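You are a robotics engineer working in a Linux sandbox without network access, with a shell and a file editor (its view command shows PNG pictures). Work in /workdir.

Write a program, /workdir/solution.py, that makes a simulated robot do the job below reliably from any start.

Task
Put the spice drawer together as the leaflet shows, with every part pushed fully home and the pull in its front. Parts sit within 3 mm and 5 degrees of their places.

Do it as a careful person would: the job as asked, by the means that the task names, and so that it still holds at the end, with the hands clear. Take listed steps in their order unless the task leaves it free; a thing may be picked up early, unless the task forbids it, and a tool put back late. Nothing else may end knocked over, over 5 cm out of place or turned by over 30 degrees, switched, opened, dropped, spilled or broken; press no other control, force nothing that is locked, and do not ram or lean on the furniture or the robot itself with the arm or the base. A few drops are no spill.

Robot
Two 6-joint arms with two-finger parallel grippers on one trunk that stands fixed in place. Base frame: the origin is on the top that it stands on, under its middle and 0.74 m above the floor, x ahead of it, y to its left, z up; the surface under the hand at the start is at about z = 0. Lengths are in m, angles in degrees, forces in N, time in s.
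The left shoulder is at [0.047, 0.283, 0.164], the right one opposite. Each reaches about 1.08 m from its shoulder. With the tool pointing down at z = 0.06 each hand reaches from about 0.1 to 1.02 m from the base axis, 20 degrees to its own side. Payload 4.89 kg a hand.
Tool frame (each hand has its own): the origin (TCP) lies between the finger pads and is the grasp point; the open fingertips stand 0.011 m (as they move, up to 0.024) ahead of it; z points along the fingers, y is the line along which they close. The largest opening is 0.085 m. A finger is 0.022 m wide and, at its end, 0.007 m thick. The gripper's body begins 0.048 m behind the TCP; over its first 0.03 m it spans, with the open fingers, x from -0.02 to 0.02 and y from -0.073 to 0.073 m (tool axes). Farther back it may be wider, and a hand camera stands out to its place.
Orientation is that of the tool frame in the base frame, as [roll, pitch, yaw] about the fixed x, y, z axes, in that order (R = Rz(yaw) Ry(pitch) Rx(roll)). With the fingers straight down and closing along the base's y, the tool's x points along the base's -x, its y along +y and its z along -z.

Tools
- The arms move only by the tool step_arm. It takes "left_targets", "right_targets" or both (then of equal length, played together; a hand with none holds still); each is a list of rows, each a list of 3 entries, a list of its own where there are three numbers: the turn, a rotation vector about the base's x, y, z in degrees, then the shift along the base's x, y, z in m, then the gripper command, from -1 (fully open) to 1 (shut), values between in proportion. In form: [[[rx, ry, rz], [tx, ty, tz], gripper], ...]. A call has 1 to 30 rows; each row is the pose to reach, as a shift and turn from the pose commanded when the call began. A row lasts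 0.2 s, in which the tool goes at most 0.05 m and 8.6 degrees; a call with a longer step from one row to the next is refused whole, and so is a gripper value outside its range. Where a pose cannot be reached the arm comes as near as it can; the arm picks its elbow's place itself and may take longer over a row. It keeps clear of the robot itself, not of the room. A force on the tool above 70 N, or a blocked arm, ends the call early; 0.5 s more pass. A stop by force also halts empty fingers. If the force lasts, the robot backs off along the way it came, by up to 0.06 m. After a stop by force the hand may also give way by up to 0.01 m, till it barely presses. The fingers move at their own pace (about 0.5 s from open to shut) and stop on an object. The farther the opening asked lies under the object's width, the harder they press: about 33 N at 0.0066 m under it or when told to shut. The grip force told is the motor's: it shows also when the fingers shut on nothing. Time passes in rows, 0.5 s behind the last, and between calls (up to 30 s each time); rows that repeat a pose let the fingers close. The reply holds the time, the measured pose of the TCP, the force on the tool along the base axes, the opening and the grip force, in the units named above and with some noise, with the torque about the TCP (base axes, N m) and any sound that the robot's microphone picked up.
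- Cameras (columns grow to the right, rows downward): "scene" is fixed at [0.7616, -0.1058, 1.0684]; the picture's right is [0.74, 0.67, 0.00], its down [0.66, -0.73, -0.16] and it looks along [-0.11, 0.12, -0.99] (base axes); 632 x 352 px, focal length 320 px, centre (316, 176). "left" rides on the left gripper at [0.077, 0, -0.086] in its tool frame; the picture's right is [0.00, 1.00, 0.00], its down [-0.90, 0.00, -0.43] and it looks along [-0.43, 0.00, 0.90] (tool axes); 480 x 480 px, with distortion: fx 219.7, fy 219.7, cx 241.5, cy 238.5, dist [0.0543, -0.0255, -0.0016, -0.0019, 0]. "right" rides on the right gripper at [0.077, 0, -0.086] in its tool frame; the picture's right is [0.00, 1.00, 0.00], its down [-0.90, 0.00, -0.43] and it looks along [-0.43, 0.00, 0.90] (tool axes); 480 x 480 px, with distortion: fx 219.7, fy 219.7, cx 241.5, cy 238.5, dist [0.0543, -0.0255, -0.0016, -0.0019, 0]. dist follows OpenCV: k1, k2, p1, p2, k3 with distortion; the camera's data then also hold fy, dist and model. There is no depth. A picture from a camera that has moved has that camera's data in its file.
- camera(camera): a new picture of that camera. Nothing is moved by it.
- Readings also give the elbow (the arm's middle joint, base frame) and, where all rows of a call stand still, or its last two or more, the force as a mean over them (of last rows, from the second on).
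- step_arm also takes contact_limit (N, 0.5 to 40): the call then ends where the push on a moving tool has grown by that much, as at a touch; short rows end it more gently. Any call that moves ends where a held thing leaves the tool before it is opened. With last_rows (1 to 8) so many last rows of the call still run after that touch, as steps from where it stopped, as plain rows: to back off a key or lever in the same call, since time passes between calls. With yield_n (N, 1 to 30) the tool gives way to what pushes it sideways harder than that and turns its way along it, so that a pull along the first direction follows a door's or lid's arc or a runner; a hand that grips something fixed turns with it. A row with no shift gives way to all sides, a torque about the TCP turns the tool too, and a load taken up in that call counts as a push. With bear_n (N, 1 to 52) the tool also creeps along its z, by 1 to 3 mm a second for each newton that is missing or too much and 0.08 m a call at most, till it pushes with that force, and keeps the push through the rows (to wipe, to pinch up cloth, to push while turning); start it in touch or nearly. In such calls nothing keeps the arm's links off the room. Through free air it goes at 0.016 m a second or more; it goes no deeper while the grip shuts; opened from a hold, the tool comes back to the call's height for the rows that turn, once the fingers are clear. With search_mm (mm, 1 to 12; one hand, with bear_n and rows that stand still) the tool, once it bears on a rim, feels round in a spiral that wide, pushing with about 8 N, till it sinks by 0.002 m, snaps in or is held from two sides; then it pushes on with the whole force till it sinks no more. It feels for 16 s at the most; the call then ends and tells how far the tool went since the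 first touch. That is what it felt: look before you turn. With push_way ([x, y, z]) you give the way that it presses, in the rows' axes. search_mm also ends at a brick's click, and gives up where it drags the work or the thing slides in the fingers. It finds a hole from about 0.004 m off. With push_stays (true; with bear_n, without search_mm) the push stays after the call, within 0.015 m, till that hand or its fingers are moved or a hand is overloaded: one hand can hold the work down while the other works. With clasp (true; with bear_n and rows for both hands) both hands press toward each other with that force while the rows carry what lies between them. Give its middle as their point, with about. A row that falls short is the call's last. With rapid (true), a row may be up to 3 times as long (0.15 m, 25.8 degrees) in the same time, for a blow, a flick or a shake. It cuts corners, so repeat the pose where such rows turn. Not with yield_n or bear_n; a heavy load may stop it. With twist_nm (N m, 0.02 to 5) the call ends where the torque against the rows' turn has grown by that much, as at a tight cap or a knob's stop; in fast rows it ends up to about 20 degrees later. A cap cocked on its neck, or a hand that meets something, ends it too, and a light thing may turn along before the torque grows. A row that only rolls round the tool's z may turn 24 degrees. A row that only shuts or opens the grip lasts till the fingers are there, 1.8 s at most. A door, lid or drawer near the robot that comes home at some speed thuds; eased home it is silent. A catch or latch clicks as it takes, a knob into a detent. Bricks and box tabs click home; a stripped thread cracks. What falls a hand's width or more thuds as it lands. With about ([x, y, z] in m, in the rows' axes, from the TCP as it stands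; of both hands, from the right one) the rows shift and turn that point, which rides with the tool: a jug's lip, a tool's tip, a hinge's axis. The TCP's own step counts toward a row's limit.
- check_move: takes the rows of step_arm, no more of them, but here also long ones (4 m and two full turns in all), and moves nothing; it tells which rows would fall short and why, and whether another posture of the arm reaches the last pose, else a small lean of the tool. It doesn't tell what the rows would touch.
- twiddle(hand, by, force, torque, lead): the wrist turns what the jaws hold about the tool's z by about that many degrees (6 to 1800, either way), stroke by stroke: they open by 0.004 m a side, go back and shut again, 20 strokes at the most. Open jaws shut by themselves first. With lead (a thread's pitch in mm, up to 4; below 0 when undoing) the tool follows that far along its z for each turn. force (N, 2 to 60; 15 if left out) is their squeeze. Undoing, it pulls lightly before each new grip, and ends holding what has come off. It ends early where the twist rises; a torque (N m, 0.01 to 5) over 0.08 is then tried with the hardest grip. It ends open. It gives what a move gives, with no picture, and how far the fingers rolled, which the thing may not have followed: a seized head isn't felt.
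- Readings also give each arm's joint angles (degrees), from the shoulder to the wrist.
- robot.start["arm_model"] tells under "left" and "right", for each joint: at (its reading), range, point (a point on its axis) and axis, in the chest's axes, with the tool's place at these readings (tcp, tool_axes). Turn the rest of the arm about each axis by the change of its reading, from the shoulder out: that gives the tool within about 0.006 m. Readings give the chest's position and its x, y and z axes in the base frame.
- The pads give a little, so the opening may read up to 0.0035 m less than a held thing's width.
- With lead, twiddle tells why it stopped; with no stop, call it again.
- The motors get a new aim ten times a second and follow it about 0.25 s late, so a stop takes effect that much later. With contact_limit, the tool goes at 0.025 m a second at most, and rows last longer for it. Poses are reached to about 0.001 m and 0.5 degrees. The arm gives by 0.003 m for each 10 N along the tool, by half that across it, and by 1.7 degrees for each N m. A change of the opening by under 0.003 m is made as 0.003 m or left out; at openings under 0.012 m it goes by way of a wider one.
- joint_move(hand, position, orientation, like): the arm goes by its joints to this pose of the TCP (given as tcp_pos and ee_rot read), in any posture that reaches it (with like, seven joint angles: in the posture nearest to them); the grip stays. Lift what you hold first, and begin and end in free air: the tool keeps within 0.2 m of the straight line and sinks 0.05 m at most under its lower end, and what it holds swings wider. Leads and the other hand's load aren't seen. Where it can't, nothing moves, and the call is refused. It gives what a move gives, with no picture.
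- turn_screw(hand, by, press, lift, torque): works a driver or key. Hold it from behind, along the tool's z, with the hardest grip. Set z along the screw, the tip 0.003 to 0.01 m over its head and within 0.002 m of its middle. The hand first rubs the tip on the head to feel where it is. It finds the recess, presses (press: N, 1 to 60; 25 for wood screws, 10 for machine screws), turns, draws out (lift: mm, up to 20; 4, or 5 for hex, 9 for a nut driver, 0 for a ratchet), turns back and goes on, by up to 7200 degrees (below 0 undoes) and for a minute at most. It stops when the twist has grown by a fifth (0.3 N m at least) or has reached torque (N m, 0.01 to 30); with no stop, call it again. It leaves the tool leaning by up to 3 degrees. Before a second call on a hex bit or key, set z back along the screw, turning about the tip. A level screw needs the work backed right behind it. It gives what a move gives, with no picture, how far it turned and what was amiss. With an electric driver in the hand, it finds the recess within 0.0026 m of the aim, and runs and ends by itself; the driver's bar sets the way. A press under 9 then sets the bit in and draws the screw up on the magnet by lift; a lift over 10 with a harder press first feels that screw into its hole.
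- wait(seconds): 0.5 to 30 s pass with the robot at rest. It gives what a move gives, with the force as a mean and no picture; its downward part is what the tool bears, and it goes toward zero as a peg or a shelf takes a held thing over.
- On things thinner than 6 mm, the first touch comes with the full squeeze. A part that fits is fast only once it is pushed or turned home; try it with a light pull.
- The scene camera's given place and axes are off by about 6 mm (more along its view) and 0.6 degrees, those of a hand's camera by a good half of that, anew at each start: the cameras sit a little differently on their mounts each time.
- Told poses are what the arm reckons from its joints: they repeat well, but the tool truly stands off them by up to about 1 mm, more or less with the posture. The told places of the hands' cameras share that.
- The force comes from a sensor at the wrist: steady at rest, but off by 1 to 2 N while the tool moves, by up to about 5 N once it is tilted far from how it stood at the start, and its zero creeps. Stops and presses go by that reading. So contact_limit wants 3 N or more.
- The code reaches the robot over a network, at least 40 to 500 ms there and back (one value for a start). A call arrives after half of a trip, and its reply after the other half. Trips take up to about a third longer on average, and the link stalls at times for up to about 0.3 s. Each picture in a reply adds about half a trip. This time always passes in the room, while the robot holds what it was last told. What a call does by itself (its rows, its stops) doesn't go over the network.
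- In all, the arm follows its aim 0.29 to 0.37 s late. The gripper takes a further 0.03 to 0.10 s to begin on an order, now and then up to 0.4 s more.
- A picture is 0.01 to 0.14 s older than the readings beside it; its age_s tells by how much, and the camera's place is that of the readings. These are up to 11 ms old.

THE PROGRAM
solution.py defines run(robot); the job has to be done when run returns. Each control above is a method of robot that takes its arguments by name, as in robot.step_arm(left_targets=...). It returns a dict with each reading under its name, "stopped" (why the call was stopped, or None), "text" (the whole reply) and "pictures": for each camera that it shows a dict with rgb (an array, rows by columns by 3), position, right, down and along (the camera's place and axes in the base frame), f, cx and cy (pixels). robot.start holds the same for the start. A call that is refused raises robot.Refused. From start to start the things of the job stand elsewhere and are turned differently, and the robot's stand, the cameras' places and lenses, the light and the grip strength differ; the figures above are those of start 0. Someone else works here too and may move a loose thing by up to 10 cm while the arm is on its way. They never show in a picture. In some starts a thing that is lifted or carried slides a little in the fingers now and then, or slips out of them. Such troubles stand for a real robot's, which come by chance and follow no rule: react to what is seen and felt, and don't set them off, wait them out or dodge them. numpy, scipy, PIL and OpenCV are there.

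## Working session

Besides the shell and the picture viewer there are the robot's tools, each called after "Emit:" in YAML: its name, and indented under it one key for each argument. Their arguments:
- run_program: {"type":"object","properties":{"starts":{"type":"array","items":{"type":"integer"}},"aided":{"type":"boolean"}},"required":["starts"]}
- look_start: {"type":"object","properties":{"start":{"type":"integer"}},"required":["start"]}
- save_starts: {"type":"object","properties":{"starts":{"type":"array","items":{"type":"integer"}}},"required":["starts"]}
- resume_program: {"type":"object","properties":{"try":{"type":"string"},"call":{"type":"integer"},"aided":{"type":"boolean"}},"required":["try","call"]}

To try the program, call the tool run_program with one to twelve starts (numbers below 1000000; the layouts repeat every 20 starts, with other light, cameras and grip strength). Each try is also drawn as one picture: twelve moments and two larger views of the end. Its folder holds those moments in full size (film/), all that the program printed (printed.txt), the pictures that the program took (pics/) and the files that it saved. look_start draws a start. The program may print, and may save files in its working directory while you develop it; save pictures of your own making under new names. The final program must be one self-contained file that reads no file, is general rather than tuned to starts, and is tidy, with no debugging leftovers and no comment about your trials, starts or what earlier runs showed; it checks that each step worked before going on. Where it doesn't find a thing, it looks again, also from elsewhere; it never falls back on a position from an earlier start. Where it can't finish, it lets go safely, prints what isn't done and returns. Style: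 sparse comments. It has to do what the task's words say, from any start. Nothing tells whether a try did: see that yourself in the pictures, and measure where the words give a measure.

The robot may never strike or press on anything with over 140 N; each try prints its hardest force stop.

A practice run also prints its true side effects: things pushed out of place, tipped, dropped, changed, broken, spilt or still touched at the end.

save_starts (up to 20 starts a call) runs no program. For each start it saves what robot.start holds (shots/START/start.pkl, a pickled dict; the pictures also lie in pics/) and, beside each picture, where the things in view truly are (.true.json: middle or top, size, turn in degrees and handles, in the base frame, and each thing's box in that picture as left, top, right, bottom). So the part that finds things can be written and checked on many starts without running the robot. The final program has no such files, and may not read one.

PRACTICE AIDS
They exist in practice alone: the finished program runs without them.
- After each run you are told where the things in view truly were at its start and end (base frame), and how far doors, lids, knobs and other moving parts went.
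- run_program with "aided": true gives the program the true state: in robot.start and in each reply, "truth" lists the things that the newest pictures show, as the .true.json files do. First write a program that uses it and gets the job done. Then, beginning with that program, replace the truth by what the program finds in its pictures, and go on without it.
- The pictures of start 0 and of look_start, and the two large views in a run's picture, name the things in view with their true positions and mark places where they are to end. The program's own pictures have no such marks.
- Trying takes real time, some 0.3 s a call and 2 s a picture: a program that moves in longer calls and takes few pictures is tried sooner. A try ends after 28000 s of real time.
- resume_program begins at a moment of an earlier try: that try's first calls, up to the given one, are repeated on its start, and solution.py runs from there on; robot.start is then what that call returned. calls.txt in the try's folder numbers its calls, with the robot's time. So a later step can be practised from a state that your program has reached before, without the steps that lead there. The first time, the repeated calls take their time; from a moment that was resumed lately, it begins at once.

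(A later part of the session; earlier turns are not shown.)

```bash
cd /workdir; cat src/a_geom.py src/b_kit.py src/c1_vision.py
```

```text
"""Assembles the spice drawer kit with two arms. Lengths are in mm, angles in degrees, forces in N."""
from functools import cache, cached_property
from itertools import product

import cv2
import numpy as np
from scipy.spatial import ConvexHull, cKDTree
from scipy.spatial.distance import cdist
from scipy.spatial.transform import Rotation


# ---------------------------------------------------------------- poses

def pose(shift=(0, 0, 0), turn=(0, 0, 0)):
    """A pose from a shift and a rotation vector, or a stack of poses from arrays of them."""
    R = Rotation.from_rotvec(np.radians(turn)).as_matrix()
    T = np.tile(np.eye(4), R.shape[:-2] + (1, 1))
    T[..., :3, :3], T[..., :3, 3] = R, shift
    return T


def at(x=0.0, y=0.0, z=0.0, yaw=0.0):
    return pose((x, y, z), (0, 0, yaw))


def inv(T):
    out = np.eye(4)
    out[:3, :3] = T[:3, :3].T
    out[:3, 3] = -T[:3, :3].T @ T[:3, 3]
    return out


def apply(T, points):
    shift = T[:3, 3] if T.ndim == 2 else T[:, None, :3, 3]
    return np.asarray(points, float) @ np.swapaxes(T[..., :3, :3], -1, -2) + shift


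def turn_of(T):
    return Rotation.from_matrix(T[:3, :3]).as_rotvec(degrees=True)


def yaw_of(T):
    return np.degrees(np.arctan2(T[1, 0], T[0, 0]))


def wrap(angle):
    return (angle + 180) % 360 - 180


def norm(v):
    return np.linalg.norm(v, axis=-1)


# ---------------------------------------------------------------- shapes

def box(x, y, z):
    return np.array([(a, b, c) for a in x for b in y for c in z], float)


def upright(outline, z):
    return np.array([(a, b, c) for a, b in outline for c in z], float)


def lathe(profile, sides=24):
    angles = np.arange(sides) * 2 * np.pi / sides
    return np.array([(x, r * np.cos(a), r * np.sin(a)) for x, r in profile for a in angles])


def hull_planes(points):
    hull = ConvexHull(points)
    _, first, face = np.unique(np.round(hull.equations, 4) + 0.0, axis=0, return_index=True, return_inverse=True)
    return hull, hull.equations[first], face.ravel()


class Shape:
    """A union of convex solids, with points sampled along its outer edges."""

    def __init__(self, solids, spacing=2.0):
        self.solids = solids
        self.corners = np.vstack(solids)
        self.low, self.high = self.corners.min(0), self.corners.max(0)
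        self.middle = (self.low + self.high) / 2
        hulls = [hull_planes(s) for s in solids]
        self.planes = [h[1] for h in hulls]
        points, ways, faces = [], [], []
        for k, (hull, planes, face) in enumerate(hulls):
            for i, triangle in enumerate(hull.simplices):
                for corner, j in enumerate(hull.neighbors[i]):
                    if face[i] >= face[j]:
                        continue
                    a, b = solids[k][np.delete(triangle, corner)]
                    n = max(1, round(norm(b - a) / spacing))
                    t = (np.arange(n) + 0.5) / n
                    p = a + t[:, None] * (b - a)
                    free = np.ones(n, bool)
                    for m, other in enumerate(self.planes):
                        if m != k:
                            free &= (p @ other[:, :3].T + other[:, 3]).max(1) > 0.02
                    points += list(p[free])
                    ways += [(b - a) / norm(b - a)] * free.sum()
                    faces += [(planes[face[i], :3], planes[face[j], :3])] * free.sum()
        self.points, self.ways, self.faces = map(np.array, (points, ways, faces))
        self.core = 0.6 * self.points + 0.4 * self.middle
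        self.sharp = (self.faces[:, 0] * self.faces[:, 1]).sum(1) < 0.5

    def holds(self, points, depth=0.0):
        return np.any([(points @ planes[:, :3].T + planes[:, 3]).max(1) < -depth for planes in self.planes], axis=0)

    def resting(self, turn):
        """The pose, turned so, that rests on z = 0 with its middle over the origin."""
        T = pose(turn=turn)
        T[:3, 3] = -np.r_[apply(T, self.middle)[:2], apply(T, self.corners)[:, 2].min()]
        return T

    def outline(self, T):
        """Edge samples that bound the shape at this pose as seen from above, their directions, and their height."""
        up = self.faces @ T[2, :3] > 0.05
        i = np.nonzero((up[:, 0] != up[:, 1]) & ~self.hides(1e5 * T[2, :3], self.points))[0]
        points = apply(T, self.points[i])
        height = np.quantile(points[:, 2], 0.5, method="nearest")
        level = np.abs(points[:, 2] - height) < 6
        return points[level], self.ways[i[level]] @ T[:3, :3].T, height

    def hides(self, eye, points, margin=0.0):
        """Which of the points are hidden from the eye; both are in the shape's frame."""
        hidden = np.zeros(len(points), bool)
        for planes in self.planes:
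            start = points @ planes[:, :3].T + planes[:, 3] + 0.03 - margin
            rate = (eye - points) @ planes[:, :3].T
            t = -start / np.where(np.abs(rate) < 1e-9, 1e-9, rate)
            enter = np.where(rate < 0, t, 0).max(1)
            leave = np.where(rate > -1e-9, t, 1).min(1)
            hidden |= (enter < leave) & (leave < 1)
        return hidden


# ---------------------------------------------------------------- the kit

# Parts stand on z = 0 of their own frames, a side with its dovetail at the origin.
# The drawer's frame is that of its front, with x pointing out of the drawer.
BOARD_TOP, RAIL_TOP = 9.0, 18.0
SIDE_Y, SIDE_END, BACK_DADO, CROSS_DADO = 57.25, -170.0, -155.0, -77.0
SLAT_WIDTH, SLAT_Z, FLOOR_Z, CROSSING, HOLE_Z = 48.3, 5.2, 11.0, 18.0, 32.2


def front_solids():
    solids = [box((-0.7, 9), (-70, 70), (0, 58)), box((-5.1, -0.7), (-3.4, 3.4), (0, 58)),
              box((-9, -5.1), (-3.4, 3.4), (0, 10.5))]
    for s in (1, -1):
        inner = [(-9, s * (SIDE_Y - 3.4)), (-0.7, s * (SIDE_Y - 5.05))]
        outer = [(-9, s * (SIDE_Y + 3.4)), (-0.7, s * (SIDE_Y + 5.05))]
        solids += [upright(inner + [(-9, s * 3.4), (-0.7, s * 3.4)], (0, 58)),
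                   upright(outer + [(-9, s * 70), (-0.7, s * 70)], (0, 58)), upright(inner + outer, (0, 5))]
    return solids


def side_solids(s):
    solids = [box((SIDE_END, -4.4), (0, 5), (0, 52)), upright([(-4.4, -3), (-4.4, 3), (4, 4.6), (4, -4.6)], (5.4, 52))]
    rear = [((SIDE_END, BACK_DADO - 5.4), -5), ((BACK_DADO - 5.4, BACK_DADO + 5.4), -1)]
    upper = [((BACK_DADO + 5.4, CROSS_DADO - 3.4), -5), ((CROSS_DADO - 3.4, CROSS_DADO + 3.4), -2), ((CROSS_DADO + 3.4, -4.4), -5)]
    solids += [box(x, (y, 0), (11.6, 52)) for x, y in rear + upper]
    solids += [box(x, (y, 0), (0, 5)) for x, y in rear + [((BACK_DADO + 5.4, -4.4), -5)]]
    return [p * (1, s, 1) for p in solids]


def notched_solids(half_thick, half_length, height, middle_x, middle_z):
    x = (-half_thick, half_thick)
    return [box(x, (-half_length, -3.45), (0, height)), box(x, (3.45, half_length), (0, height)),
            box(middle_x, (-3.45, 3.45), middle_z)]


BOARD = Shape([box((-170, 170), (-430, 430), (0, BOARD_TOP))], spacing=5.0)
LEAFLET = Shape([np.array([(x, y, z) for x, z in ((96, 2), (-44, 264), (-45, 263)) for y in (-210, 210)], float)], spacing=8.0)
EASEL = np.array([(96 - 141 * z / 264, y, z) for y, z in product(np.linspace(-210, 210, 43), np.linspace(0, 264, 31))])
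FRONT = Shape(front_solids())
SIDES = {s: Shape(side_solids(s)) for s in (1, -1)}
BACK = Shape(notched_solids(4.9, 55.7, 51.6, (-4.9, 1), (0, 51.6)) + [box((1, 4.9), (-3.45, 3.45), (0, 10.5))])
LONG = Shape(notched_solids(2.9, 76, 35.7, (-2.9, 2.9), (0, CROSSING)))
SHORT = Shape(notched_solids(2.9, 54.6, 35.7, (-2.9, 2.9), (CROSSING, 35.7)))
SLAT = Shape([np.vstack([box((-24.1, 24.1), (-56.3, 56.3), (1, 4.9)), box((-22.7, 22.7), (-56.3, 56.3), (0.1, 5.8))])])
PULL = Shape([lathe([(-19, 4.2), (-18, 5), (-7.4, 5)]), lathe([(-7.4, 8.5), (-5.4, 8.5), (-1.4, 6.5)]), lathe([(-1.4, 6.5), (2.2, 6.8)]),
              lathe([(2.2, 6.8), (6.6, 13), (14.9, 13), (17.6, 10.7), (19, 5)])], spacing=1.0)
PULL_HEAD = (11, 0, 0)


def chocks(spots, half_thick):
    return [box((x - 7, x + 7), (s * (half_thick + 0.7), s * (half_thick + 8.7)), (0, 4)) for x in spots for s in (1, -1)]


# What holds each part on the board as it is laid out.
STANDS = {shape: Shape(solids).points for shape, solids in [
    *((side, chocks((-139, -20), 5)) for side in SIDES.values()),
    *((shape, [p[:, [1, 0, 2]] for p in chocks((-y, y), shape.high[0])]) for shape, y in ((BACK, 42), (LONG, 55), (SHORT, 40))),
    (SLAT, [box((-43, 43), (y - 4, y + 4), (z - 4.5, z)) for y in (38, -38) for z in (0, -4.5)]),
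    (PULL, [box((-17, -8), (y - 6, y + 6), (z - 7, z)) for y in (7, -7) for z in (1, -6)])]}


# ---------------------------------------------------------------- pictures and pose fitting

class Link:
    """A pose that a fit may adjust; it is drawn toward its anchor, or without one toward where it was."""

    def __init__(self, T, anchor=None):
        self.T, self.anchor = np.array(T, float), anchor


def chain_pose(chain):
    T = np.eye(4)
    for link in chain:
        T = T @ link.T
    return T


class Part(Link):
    """T is the pose on its parent: the base (None), an arm that holds it, or the drawer's front."""

    def __init__(self, name, shape, thickness=0.0, home=np.eye(4)):
        super().__init__(np.eye(4))
        self.name, self.shape, self.thickness, self.home = name, shape, thickness, home
        self.parent = self.grasp = self.source = self.stand = self.tint = None
        self.known = False
        self.misses = []

    def chain(self, view=None):
        if self.parent is None:
            return [self]
        if isinstance(self.parent, Part):
            return self.parent.chain(view) + [self]
        return [view.tools[self.parent] if view else Link(self.parent.error @ self.parent.pose), self]

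    def pose(self, view=None):
        return chain_pose(self.chain(view))

    @property
    def middle(self):
        return apply(self.pose(), self.shape.middle)

    def attach(self, parent):
        T = self.pose()
        self.parent = parent
        self.T = inv(chain_pose(self.chain()[:-1])) @ T

    def play(self, deviations):
        """Six standard deviations along the parent's axes, restated along the part's own."""
        return np.sqrt(np.reshape(deviations, (2, 3)) ** 2 @ self.T[:3, :3] ** 2).ravel()


def camera_pose(picture):
    T = np.eye(4)
    T[:3, :3] = Rotation.from_matrix(np.array([picture[k] for k in ("right", "down", "along")]).T).as_matrix()
    T[:3, 3] = 1000 * np.asarray(picture["position"])
    return T


@cache
def hand_shape(width):
    """The room that a gripper and its wrist take, in the tool frame."""
    w, tip = width / 2, fingertip(width)
    solids = [box((-40, 40), (-45, 45), (-260, -70)), box((-20, 20), (-46, 46), (-70, -50)), box((40, 100), (-24, 24), (-135, -92))]
    for s in (1, -1):
        solids += [box((-11.5, 11.5), (s * (w - 0.3), s * (w + 8)), (tip - 39, tip + 0.5)),
                   box((-9, 9), (s * w, s * (w + 13.5)), (tip - 39, tip - 9)),
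                   np.vstack([box((-20, 20), (s * (w + 2), s * (w + 27)), (tip - 60, tip - 44)),
                              box((-14, 14), (s * (w + 2), s * (w + 15)), (tip - 36,)),
                              box((-20, 20), (s * 8, s * (62 + 0.28 * w)), (-85, -60))])]
    return Shape(solids, spacing=15)


def pads_shape(width):
    pad = np.vstack([box((-11, 8), (0, 6.45), (-37.3, 0.3)), box((11,), (1.3, 6.45), (-37.3, -3.4))]) + (0, width / 2, fingertip(width))
    return Shape([pad, pad * (1, -1, 1)], spacing=1.0)


def fingertip(width):
    """How far the fingertips stand ahead of the TCP."""
    return np.sqrt(57.15 ** 2 - (width / 2 - 5.3) ** 2) - 33.4


class View:
    """A picture with the poses of the camera and of both hands."""

    def __init__(self, picture, arm, tools, hands):
        self.picture, self.rgb = picture, np.asarray(picture["rgb"])
        self.ycc = cv2.GaussianBlur(cv2.cvtColor(self.rgb.astype(np.float32), cv2.COLOR_RGB2YCrCb), (0, 0), 0.6)
        self.size = np.array(self.rgb.shape[1::-1])
        self.focal = np.array([picture["f"], picture.get("fy", picture["f"])])
        self.centre = np.array([picture["cx"], picture["cy"]])
        self.dist = picture.get("dist", np.zeros(5))
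        self.arm, self.tools, self.hands = arm, tools, hands
        self.chain = [tools[arm], arm.seat, Link(arm.mount)] if arm else [Link(camera_pose(picture))]

    def pose(self):
        return chain_pose(self.chain)

    def pixels(self, q):
        """Pixels of points given in the camera's frame; far outside the picture for points that it can't see."""
        depth = np.maximum(q[..., 2], 1e-3)
        x, y = np.clip(q[..., 0] / depth, -1.5, 1.5), np.clip(q[..., 1] / depth, -1.5, 1.5)
        k1, k2, p1, p2, k3 = self.dist
        r = np.minimum(x * x + y * y, 2.6)
        f = 1 + r * (k1 + r * (k2 + r * k3))
        uv = np.stack([x * f + 2 * p1 * x * y + p2 * (r + 2 * x * x), y * f + p1 * (r + 2 * y * y) + 2 * p2 * x * y], -1)
        return np.where(q[..., 2:] > 5, uv * self.focal + self.centre, -1000)

    def inside(self, uv, border=4):
        return ((uv > border) & (uv < self.size - 1 - border)).all(-1)

    def clear(self, points, parts):
        """Which of the points (base frame) neither a part nor a hand hides."""
        eye = self.pose()[:3, 3]
        left = np.arange(len(points))
        blocks = [(self.hands[a], self.tools[a].T, 0.7) for a in self.hands] + [(p.shape, p.pose(self), 0) for p in parts]
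        for shape, T, margin in blocks:
            local = inv(T)
            e, p = apply(local, eye), apply(local, points[left])
            way = p - e
            t = np.clip(way @ (shape.middle - e) / (way * way).sum(1), 0, 1)
            near = np.nonzero(norm(e + t[:, None] * way - shape.middle) < norm(shape.high - shape.middle) + 1)[0]
            left = np.delete(left, near[shape.hides(e, p[near], margin)])
        clear = np.zeros(len(points), bool)
        clear[left] = True
        return clear

    def edges(self, wanted, parts):
        """Per wanted part, the edge samples that should show here: pixels, normals, and which lie well apart from other edges."""
        camera = self.pose()
        found = []
        for part in wanted:
            shape, T = part.shape, part.pose(self)
            facing = np.einsum("nkd,nd->nk", shape.faces, apply(inv(T), camera[:3, 3]) - shape.points) > 0
            uv = self.pixels(apply(inv(camera) @ T, shape.points))
            i = np.nonzero(self.inside(uv) & ((facing[:, 0] != facing[:, 1]) | (facing[:, 0] & shape.sharp)))[0]
            i = i[self.clear(apply(T, shape.points[i]), parts)]
            along = self.pixels(apply(inv(camera) @ T, shape.points[i] + 0.1 * shape.ways[i])) - uv[i]
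            found.append((part, i, uv[i], along[:, ::-1] * (-1, 1) / np.maximum(norm(along), 1e-9)[:, None]))
        uv, normal = (np.vstack([f[k] for f in found]) for k in (2, 3))
        a, b = cKDTree(uv).query_pairs(4.5, output_type="ndarray").T
        alike = (normal[a] * normal[b]).sum(1)
        gap = np.abs(((uv[a] - uv[b]) * (normal[a] + np.sign(alike)[:, None] * normal[b])).sum(1)) / 2
        beside = (gap > 0.4) & (gap < 3) & (np.abs(alike) > 0.9)
        alone = ~np.isin(np.arange(len(uv)), np.r_[a[beside], b[beside]])
        alone = np.split(alone, np.cumsum([len(f[1]) for f in found])[:-1])
        return [(*f, a) for f, a in zip(found, alone) if len(a) > 2]

    @cached_property
    def edge_distances(self):
        """For twelve directions, how far each pixel is from an edge that runs that way."""
        dx, dy = (cv2.Sobel(self.ycc, cv2.CV_32F, *d) for d in ((1, 0), (0, 1)))
        edge = cv2.Canny(dx.astype(np.int16), dy.astype(np.int16), 18, 36, L2gradient=True) > 0
        way = np.degrees(np.arctan2(2 * (dx * dy).sum(2), (dx * dx - dy * dy).sum(2))) + 180
        return np.array([cv2.distanceTransform((~edge | (np.abs(wrap(way - 30 * k)) > 32)).astype(np.uint8), cv2.DIST_L2, 3)
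                         for k in range(12)])

    def edge_gap(self, q, further):
        """Pixels from each point (camera frame) to the nearest edge that runs toward the further point."""
        uv = self.pixels(q)
        way = self.pixels(further) - uv
        k = np.round(np.degrees(np.arctan2(way[..., 1], way[..., 0])) / 15).astype(int) % 12
        u, v = np.moveaxis(np.clip(np.round(uv).astype(int), 0, self.size - 1), -1, 0)
        return np.where(self.inside(uv), self.edge_distances[k, v, u], 9)

    def offsets(self, uv, normal, reach):
        """Signed distance in pixels to the likeliest edge along each normal, and that edge's strength."""
        s = np.arange(-reach - 1, reach + 1.01, 0.25)
        profile = 0
        for k in (-1, 0, 1):
            m = ((uv + k * normal[:, ::-1] * (1, -1))[:, None] + s[:, None] * normal[:, None]).astype(np.float32)
            profile = profile + cv2.remap(self.ycc, m[..., 0], m[..., 1], cv2.INTER_CUBIC, borderMode=cv2.BORDER_REPLICATE) / 3
        slope, s = norm(profile[:, 4:] - profile[:, :-4]), s[2:-2]
        mid = slope[:, 1:-1]
        score = ((mid >= slope[:, :-2]) & (mid > slope[:, 2:])) * np.minimum(mid, 20 + 0.2 * mid) * np.exp(-0.5 * (s[1:-1] / reach) ** 2)
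        best, rows = score.argmax(1) + 1, np.arange(len(uv))
        a, b, c = (slope[rows, best + k] for k in (-1, 0, 1))
        seen = score.max(1) > 2.5
        return np.where(seen, s[best] + 0.125 * (a - c) / np.minimum(a - 2 * b + c, -1e-6), reach), b * seen


def fit(views, wanted, parts, free, reaches=(4, 2.5, 1.5, 1.5)):
    """Moves the free links (link: its six standard deviations) until the wanted parts' edges lie on those in the views.

    Returns for each wanted part the share of its edges that are met, the few cross edges counting for more,
    and how many samples could be seen."""
    links = list(free)
    before = [link.T if link.anchor is None else link.anchor for link in links]
    stiffness = 1 / np.concatenate([free[link] for link in links]).astype(float) ** 2
    for reach in reaches:
        moved = [inv(T) @ link.T for T, link in zip(before, links)]
        H = np.diag(stiffness)
        g = -stiffness * np.concatenate([np.r_[T[:3, 3], turn_of(T)] for T in moved])
        tally = {part: np.zeros((2, 3)) for part in wanted}
        for view in views:
            camera = view.pose()
            for part, i, uv, normal, alone in view.edges(wanted, parts):
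                error, strength = view.offsets(uv, normal, reach)
                axis = np.abs(part.shape.ways[i]).argmax(1)
                tally[part] += np.bincount(axis, alone & (np.abs(error) < 0.8) & (strength > 5), 3), np.bincount(axis, alone, 3)
                weight = np.minimum(strength / 15, 1) ** 2 / (1 + (4 * error / reach) ** 2) ** 2 / (0.4 * reach) ** 2
                weight[~alone] *= 0.25
                world = apply(part.pose(view), part.shape.points[i])
                q = apply(inv(camera), world)
                slope = np.stack([((view.pixels(q + 0.01 * d) - uv) * normal).sum(1) for d in np.eye(3)], 1) / 0.01
                slope = slope @ camera[:3, :3].T
                J = np.zeros((len(i), len(g)))
                for chain, sign in ((part.chain(view), 1), (view.chain, -1)):
                    for n, link in enumerate(chain):
                        if link in free:
                            frame = chain_pose(chain[:n + 1])
                            local, k = slope @ frame[:3, :3], 6 * links.index(link)
                            J[:, k:k + 6] += sign * np.c_[local, np.radians(np.cross(apply(inv(frame), world), local))]
                H += J.T @ (J * weight[:, None])
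                g += J.T @ (weight * error)
        for link, step in zip(links, np.linalg.solve(H, g).reshape(-1, 6)):
            link.T = link.T @ pose(step[:3], step[3:])
    return {part: ((met / np.sqrt(count + 1)).sum() / max(np.sqrt(count).sum(), 1), count.sum()) for part, (met, count) in tally.items()}
```

```bash
cd /workdir; cat src/c2_search.py src/d_arm.py
```

```text
# ---------------------------------------------------------------- searching

RESTING = (1.5, 1.5, 0.2, 0.1, 0.1, 1.5)
FALLEN = (1.5, 1.5, 1.5, 2, 2, 1.5)
STEADY = (1, 1, 1, 0.1, 0.1, 0.1)
HELD = (0.4, 0.4, 0.4, 0.3, 0.3, 0.3)
SLID = (1.5, 0.4, 1.5, 0.3, 1.5, 0.3)
ROCKING = (0, 0, 0, 0.7, 0, 0)


def grid(counts):
    return np.array(list(product(*(range(-n, n + 1) for n in counts))), float)


def scan(views, wanted, parts, link, span, step, frame=np.eye(4), blur=3.0):
    """Tries a grid of moves of the link about a frame on it, leaves it where the edges agree best and returns that score."""
    samples, of_camera = [], link in views[0].chain
    for view in views:
        points, ways, to_camera = [], [], np.eye(4)
        for part, i, *_ in view.edges(wanted, parts):
            if not of_camera:
                chain = part.chain(view)
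                to_camera = inv(view.pose()) @ chain_pose(chain[:chain.index(link) + 1]) @ frame
            T = inv(view.pose() @ to_camera) @ part.pose(view)
            points.append(apply(T, part.shape.points[i]))
            ways.append(part.shape.ways[i] @ T[:3, :3].T)
        if points:
            every = 1 + sum(map(len, points)) // 140
            samples.append((view, to_camera, np.vstack(points)[::every], np.vstack(ways)[::every], every))
    if not samples:
        return 0.0
    step = np.repeat(step, 3)
    moves, around = grid(np.round(span / step).astype(int)) * step, grid(np.sign(span).astype(int))
    for blur in (blur, 0.6 * blur, 0.35 * blur):
        score = 0
        for view, to_camera, points, ways, every in samples:
            T = to_camera @ pose(moves[:, :3], moves[:, 3:])
            score = score + every * np.exp(-0.5 * (view.edge_gap(apply(T, points), apply(T, points + ways)) / blur) ** 2).sum(1)
        best, step = moves[np.argsort(-score)[:12]], step * 0.4
        moves = (best[:, None] + around * step).reshape(-1, 6)
    move = frame @ pose(best[0, :3], best[0, 3:]) @ inv(frame)
    link.T = link.T @ (inv(move) if of_camera else move)
    return score.max() / sum(every * len(points) for _, _, points, _, every in samples)


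def edge_field(views, parts, low, high, z, scale):
    """Edges of all views laid onto a level plane, as doubled directions; those that truly lie in the plane add up."""
    x, y = np.meshgrid(np.arange(low[0], high[0], scale), np.arange(low[1], high[1], scale))
    points = np.dstack([x, y, np.full(x.shape, z)])
    field, total = 0, 1e-6
    for view in views:
        q = apply(inv(view.pose()), points)
        uv = view.pixels(q).astype(np.float32)
        coarse = points[2::4, 2::4] - (0, 0, 2)
        clear = view.clear(coarse.reshape(-1, 3), parts).reshape(coarse.shape[:2]).astype(np.float32)
        weight = view.inside(uv) * cv2.resize(clear, x.shape[::-1]) / np.maximum(norm(q), 250) ** 2
        flat = cv2.GaussianBlur(cv2.remap(view.ycc, uv[..., 0], uv[..., 1], cv2.INTER_LINEAR), (0, 0), 0.5)
        dx, dy = (cv2.Sobel(flat, cv2.CV_32F, *d, scale=0.125) for d in ((1, 0), (0, 1)))
        tensor = np.dstack([(dx * dx - dy * dy).sum(2), 2 * (dx * dy).sum(2)])
        field = field + tensor * (weight / ((dx * dx + dy * dy).sum(2) + 40))[..., None]
        total = total + weight
    return (field / total[..., None]).astype(np.float32)


def candidates(views, parts, shape, rest, low, high, scale=2.0, count=4):
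    """The likeliest places, but for a half turn, of a shape that rests as given with its middle between two corners."""
    points, ways, height = shape.outline(rest)
    radius = int(norm(points[:, :2]).max() / scale) + 2
    low, high = low - radius * scale, high + radius * scale
    field = edge_field(views, parts, low, high, height, scale)
    doubled = 2 * np.arctan2(ways[:, 0], -ways[:, 1])
    yaws = np.arange(0, 180, np.clip(130 / radius, 1.5, 10))
    scores = []
    for yaw in yaws:
        template = np.zeros((2 * radius + 1, 2 * radius + 1, 2), np.float32)
        u, v = np.round(apply(at(yaw=yaw), points)[:, :2] / scale + radius).astype(int).T
        np.add.at(template, (v, u), np.c_[np.cos(doubled + np.radians(2 * yaw)), np.sin(doubled + np.radians(2 * yaw))] / len(points))
        scores.append(cv2.matchTemplate(field, template, cv2.TM_CCORR))
    score, best = np.max(scores, 0), np.argmax(scores, 0)
    found = []
    for _ in range(count):
        v, u = np.unravel_index(score.argmax(), score.shape)
        found.append(at(*(low + scale * (radius + np.array([u, v]))), 0, yaws[best[v, u]]))
        score[max(v - 5, 0):v + 6, max(u - 5, 0):u + 6] = -1
    return found


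def level_frame(part):
    return inv(part.pose()) @ at(*part.middle, yaw_of(part.pose()))


def overlaps(shape, T, others):
    return any(other.shape.holds(apply(inv(other.pose()) @ T, shape.core)).mean() > 0.3 for other in others)


def tints(views, part, others):
    """The colour ratios of the pixels that the part should fill; not a number where another part is in front."""
    core, found = apply(part.pose(), part.shape.core), [np.zeros((0, 2))]
    for view in views:
        uv = view.pixels(apply(inv(view.pose()), core))
        seen = view.inside(uv) & view.clear(core, [])
        u, v = np.round(uv[seen]).astype(int).T
        found.append(np.where(view.clear(core[seen], others)[:, None], np.diff(np.log(view.rgb[v, u] + 10.0)), np.nan))
    return np.vstack(found)


def likeness(views, part, others):
    """A factor that marks a pose down where the part's own colour does not show."""
    if part.tint is None:
        return 1.0
    alike = norm(tints(views, part, others) - part.tint) < 0.2
    return min(0.6 + 0.8 * alike.sum() / (len(alike) + 1), 1.0)


def best_views(views, point, count=4):
    seeing = [v for v in views if v.inside(v.pixels(apply(inv(v.pose()), point)), 20) and v.clear(point[None], [])[0]]
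    return sorted(seeing, key=lambda v: norm(v.pose()[:3, 3] - point))[:count]


def trial(views, part, parts, play, reaches=(4, 3, 2, 1.5)):
    """Fits the part alone and tells how well it then explains the views, from 0 to 1."""
    tools = {link: link.T for view in views for link in view.tools.values()}
    share, count = fit(views, [part], parts, {part: part.play(play), **dict.fromkeys(tools, STEADY)}, reaches)[part]
    for link in tools:
        link.T = tools[link]
    return share * count / (count + 20)


def track(views, part, parts, span, plays, frame, middle=np.eye(4)):
    """Fits the part where it is expected and where a scan about a frame on it leads; the latter has to be clearly better."""
    expected = part.T
    scan(views, [part], parts, part, (0, 1, 0, 0, 0, 0), (2.5, 2.5), frame)
    near = trial(views, part, parts, plays[0], (2.5, 1.5, 1.5)), part.T
    part.T = expected @ frame @ middle @ inv(frame)
    scan(views, [part], parts, part, span, (2.5, 2.5), frame)
    wide = trial(views, part, parts, plays[1], (2.5, 1.5, 1.5)), part.T
    part.T = wide[1] if wide[0] > near[0] + 0.07 else near[1]


def dado_contrast(views, others, T):
    """How clearly the open end of the dado shows if the back lies at T; a faint contrast is assumed for what can't be seen."""
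    found = [8.0]
    for view, (x, z) in product(views, ((3, 51.8), (5.1, 47))):
        spots = apply(T, [(x, y, z) for y in (-8, 8, -3, -1.5, 0, 1.5, 3)])
        uv, eye = view.pixels(apply(inv(view.pose()), spots)), apply(inv(T), view.pose()[:3, 3]) - (x, 0, z)
        if view.inside(uv).all() and view.clear(spots, others).all() and eye[2 * (x < 4)] > 0.25 * norm(eye):
            colours = np.array([cv2.getRectSubPix(view.ycc, (1, 1), tuple(p))[0, 0] for p in uv])
            found.append(norm(colours[2:] - colours[:2].mean(0)).max() - norm(colours[0] - colours[1]))
    return np.mean(found)


def face_the_dado(views, part, others, before):
    """The back's outline is the same four ways round; turns it to where its dado shows, in doubt the least from before."""
    poses = part.T @ at(*BACK.middle) @ pose(turn=180 * np.eye(4, 3, -1)) @ at(*-BACK.middle)
    part.T = max(poses, key=lambda T: dado_contrast(views, others, T) - 0.03 * norm(turn_of(T @ inv(before))))


def about_the_head(found, rests):
    """The pull's outline tells where its head is far better than which way it points."""
    head = apply(found, PULL_HEAD)
    poses = [at(yaw=yaw) @ rest for rest in rests for yaw in range(0, 360, 20) if abs(apply(rest, PULL_HEAD)[2] - head[2]) < 6]
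    return [at(*(head - apply(T, PULL_HEAD))[:2]) @ T for T in poses]


def search(views, part, others, rests, low, high, askew=False):
    """Puts the part where it explains the views best, and tells how sure that is, from 0 to 1."""
    def ranked(poses, turn):
        tries = []
        for part.T in poses:
            near = best_views(views, part.middle)
            if near and not overlaps(part.shape, part.T, others):
                score = scan(near, [part], parts, part, (3, 3, 0, 0, 0, turn), (3, turn), level_frame(part))
                tries.append((score * likeness(near, part, others), part.T, near))
        return sorted(tries, key=lambda t: -t[0])
    before, results, parts = part.T, [], others + [part]
    tries = ranked([place @ at(yaw=half) @ rest for rest in rests
                    for place, half in product(candidates(views, others, part.shape, rest, low, high), (0, 180))], 2)
    if part.shape is PULL:
        tries = ranked([T for _, found, _ in tries[:5] for T in about_the_head(found, rests)], 7)
    for _, T, near in tries[:12 if askew else 6]:
        part.T = T
        results.append((trial(near, part, parts, RESTING) * likeness(near, part, others), part.T))
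        if askew and max(r[0] for r in results) < 0.8:
            part.T = T
            for span in ((3, 3, 9, 20, 20, 0), (6, 6, 6, 4, 4, 4)):
                scan(near, [part], parts, part, span, (3, 4), level_frame(part))
            results.append((trial(near, part, parts, FALLEN) * likeness(near, part, others) - 0.04, part.T))
    sure, part.T = max((r for r in results if not overlaps(part.shape, r[1], others)), key=lambda r: r[0], default=(0.0, part.T))
    if part.shape is BACK:
        face_the_dado(best_views(views, part.middle, 8), part, others, before)
    return sure


def paper_only(picture):
    """The picture with all that is bright and colourless in white, print included, and the rest in black."""
    rgb = np.asarray(picture["rgb"], np.float32)
    paper = (rgb.min(2) > 0.62 * np.percentile(rgb, 99)) & (rgb.min(2) > 0.8 * rgb.max(2))
    mask = cv2.morphologyEx(paper.astype(np.uint8), cv2.MORPH_CLOSE, np.ones((7, 7)))
    return dict(picture, rgb=np.dstack([200 * cv2.morphologyEx(mask, cv2.MORPH_OPEN, np.ones((5, 5)))] * 3))


# ---------------------------------------------------------------- arms

DOWN = pose(turn=(0, 180, 0))
CLEAR_Z, LOW_Z = 150.0, 85.0


class Trouble(Exception):
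    """A step did not work out."""


def hand(x=0.0, y=0.0, z=0.0, heading=0.0, lean=0.0):
    """A tool pose with the fingers down, the camera behind it as seen along the heading."""
    return at(x, y, z, heading) @ pose(turn=(lean, 0, 0)) @ DOWN


def from_angles(position, angles):
    T = pose(position)
    T[:3, :3] = Rotation.from_euler("xyz", angles, degrees=True).as_matrix()
    return T


def angles_of(T):
    return Rotation.from_matrix(T[:3, :3]).as_euler("xyz", degrees=True)


def snap(T):
    """The arm takes its aims in whole millimetres and half degrees."""
    return from_angles(np.round(T[:3, 3]), np.round(2 * angles_of(T)) / 2)


def distance(A, B):
    return norm(A[:3, 3] - B[:3, 3]) + norm(turn_of(A @ inv(B)))


def between(A, B, pace, swing):
    shift, turn = B[:3, 3] - A[:3, 3], turn_of(B @ inv(A))
    n = max(1, int(np.ceil(max(norm(shift) / pace, norm(turn) / swing) - 1e-6)))
    shares = np.arange(1, n + 1)[:, None] / n
    return list(pose(A[:3, 3] + shares * shift, shares * turn) @ pose(turn=turn_of(A)))


class Arm:
    def __init__(self, rig, name):
        self.rig, self.name = rig, name
        self.side = 1 if name == "left" else -1
        self.command = -1.0
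        self.aim = self.pose
        self.adrift = self.blocked = False
        self.held, self.held_width = None, 0.0
        self.foot = 1000 * (np.array(rig.state["arm_model"][name]["point"][0]) + rig.state["chest position"])
        self.error, self.parking = np.eye(4), hand(330, 240 * self.side, 640)
        self.mount = inv(self.pose) @ camera_pose(rig.state["pictures"][name])
        self.seat = Link(np.eye(4))

    def read(self, key):
        return self.rig.state[f"{self.name}_{key}"]

    @property
    def pose(self):
        return from_angles(1000 * np.array(self.read("tcp_pos")), self.read("ee_rot"))

    @property
    def width(self):
        return 1000 * self.read("gripper_width")

    @property
    def force(self):
        return np.array(self.read("contact_force"))

    @property
    def torque(self):
        return np.array(self.read("wrist_torque"))

    @property
    def other(self):
        return self.rig.arms[self.side > 0]

    def azimuth(self, wrist):
        way = wrist[:2] - self.foot[:2]
        return np.degrees(np.arctan2(way[1], way[0]) + self.side * np.arcsin(min(134 / norm(way), 1)))

    def posture(self, T):
        """At this tool pose: how far the arm is stretched, how far its last joint is turned, and its links as capsules."""
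        wrist = apply(T, (0, 0, -242))
        ahead, across, up = at(yaw=self.azimuth(wrist))[:3, :3].T
        out, back = self.side * across, np.cross(across, T[:3, 2])
        back /= norm(back)
        shoulder, knuckle = self.foot - 138 * out, wrist + 100 * back
        stretch = norm(knuckle - shoulder)
        lift = np.arctan2((knuckle - shoulder) @ ahead, knuckle[2] - shoulder[2])
        lift -= np.arccos(np.clip((425 ** 2 + stretch ** 2 - 392 ** 2) / (2 * 425 * stretch), -1, 1))
        elbow = shoulder + 425 * (np.sin(lift) * ahead + np.cos(lift) * up)
        links = [(shoulder + 100 * out, shoulder - 20 * out, 60), (shoulder, elbow, 50), (elbow + 131 * out, knuckle + 127 * out, 40),
                 (knuckle + 140 * out, knuckle, 40), (knuckle + 22 * back, wrist, 40), (wrist, apply(T, (0, 0, -70)), 40),
                 (*apply(T, [(0, 0, -110), (75, 0, -110)]), 30)]
        return stretch, np.degrees(np.arctan2(back @ T[:3, 1], back @ T[:3, 0])), links

    def twist(self, T):
        return self.posture(T)[1]

    def strain(self, T, obstacle, beside=None):
        """How much of a safe distance the arm lacks at T, to the obstacle's points and to the other arm at the pose beside it.

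        It is very large where the arm can't get to T from above."""
        lacks = [0.0]
        for stretch, twist, links in map(self.posture, (self.above(T), T)):
            if not 170 < stretch < 805 or abs(twist) > 168 or T[2, 2] > -0.55:
                return 500.0
            lacks += [radius + 9 - obstacle.query(np.linspace(a, b, 40))[0].min() for a, b, radius in links]
        if beside is not None:
            for (a, b, r), (c, d, s) in product(links[2:], self.other.posture(beside)[2][2:]):
                lacks.append(2 * (r + s + 30 - cdist(np.linspace(a, b, 20), np.linspace(c, d, 20)).min()))
        return max(lacks)

    def rows(self, poses):
        return {self.name + "_targets": [[turn_of(T @ inv(self.aim)).tolist(), ((T - self.aim)[:3, 3] / 1000).tolist(), self.command] for T in poses]}

    def play(self, poses, **options):
        """Runs the poses as rows; tells why they were stopped, if they were."""
        base = self.aim
        self.rig.state = self.rig.robot.step_arm(**self.rows(poses), **options)
        stopped, fell_short = self.rig.state["stopped"], "out of reach" in self.rig.state["text"]
        self.aim, self.blocked = poses[-1], fell_short
        if stopped or fell_short:
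            path = [T for a, b in zip([base] + poses, poses) for T in between(a, b, 0.2, 0.2)]
            self.aim = min(path, key=lambda T: distance(T, self.pose))
            self.other.aim = self.other.pose
            self.adrift = self.other.adrift = True
        if distance(self.aim, self.pose) > (2.2 if stopped or fell_short else 15) and (stopped or norm(self.force) < 10):
            self.aim = self.pose
        for arm in self.rig.arms:
            if arm.held and arm.width < 0.5 * arm.held_width:
                arm.held.known = False
                raise Trouble(f"the {arm.let_go().name} slipped out of the fingers")
        if fell_short:
            raise Trouble(f"the {self.name} arm can't reach where it should")
        return stopped

    def go(self, *targets, pace=40.0, rest=0, **options):
        stops = [self.aim] + [snap(T) for T in targets]
        poses = [T for a, b in zip(stops, stops[1:]) for T in between(a, b, pace, 8.0)] + stops[-1:] * rest
        for k in range(0, len(poses), 30):
            stopped = self.play(poses[k:k + 30], **options)
            if stopped:
                return stopped

    def shift(self, shift, **options):
        return self.go(pose(shift) @ self.aim, **options)

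    def above(self, T):
        rise = max(CLEAR_Z - T[2, 3], 0)
        drawn_back = T @ at(z=rise / min(T[2, 2], -0.5))
        return drawn_back if self.posture(drawn_back)[0] < 790 else at(z=rise) @ T

    def reset_aim(self):
        """After a stop the robot's aim is only roughly known; a move by the joints sets it anew."""
        T = snap(self.pose)
        self.rig.state = self.rig.robot.joint_move(hand=self.name, position=(T[:3, 3] / 1000).tolist(),
                                                   orientation=angles_of(T).tolist(), like=self.read("joint angles"))
        self.aim, self.adrift = T, False

    def route(self, start, T):
        """Backs off clear of the work, goes across, turning the way that the wrist allows, and comes in to T."""
        up, over = self.above(start), self.above(T)
        middle, twists = (up + over)[:3, 3] / 2, (self.twist(up), self.twist(over))
        return [up] + [hand(*middle, np.mean(twists) + self.azimuth(middle))] * int(np.ptp(twists) > 110) + [over, T]

    def travel(self, T, opening=None, rest=3):
        stops = self.route(self.aim, T)
        if self.adrift or opening is not None and self.aim[2, 3] < LOW_Z:
            self.go(stops[0])
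        elif distance(self.aim, T) < 12:
            stops = [T]
        if self.adrift:
            self.reset_aim()
        if opening is not None:
            self.command = 1 - 2 * opening / 85
        if T[2, 3] < LOW_Z:
            stopped = self.go(*stops[:-1]) or self.go(T, pace=10, rest=rest, contact_limit=15)
        else:
            stopped = self.go(*stops, rest=rest)
        if stopped or distance(self.pose, T) > 6:
            raise Trouble(f"the {self.name} hand did not get where it should")

    def set_opening(self, width):
        self.command = 1 - 2 * width / 85
        self.play([self.aim])

    def grip(self, part, width):
        self.set_opening(0)
        if abs(self.width - width) > 3.5:
            self.set_opening(min(self.width + 16, 85))
            raise Trouble(f"the fingers did not close on the {part.name}")
        self.held, self.held_width = part, width
        part.attach(self)

    def let_go(self):
        part, self.held = self.held, None
        part.attach(None)
        return part


class Rig:
    def __init__(self, robot):
        self.robot, self.state = robot, robot.start
        self.arms = [Arm(self, "left"), Arm(self, "right")]

    def views(self, *cameras, pictures=None):
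        """Views from the given hands' cameras; None stands for the scene camera."""
        tools = {arm: Link(arm.pose, arm.pose) for arm in self.arms}
        hands = {arm: hand_shape(round(arm.width)) for arm in self.arms}
        views = []
        for arm in cameras:
            name = arm.name if arm else "scene"
            picture = (pictures or self.robot.camera(camera=name)["pictures"])[name]
            if arm:
                tools[arm].T = tools[arm].anchor = camera_pose(picture) @ inv(arm.mount)
            views.append(View(picture, arm, tools, hands))
        return views
```

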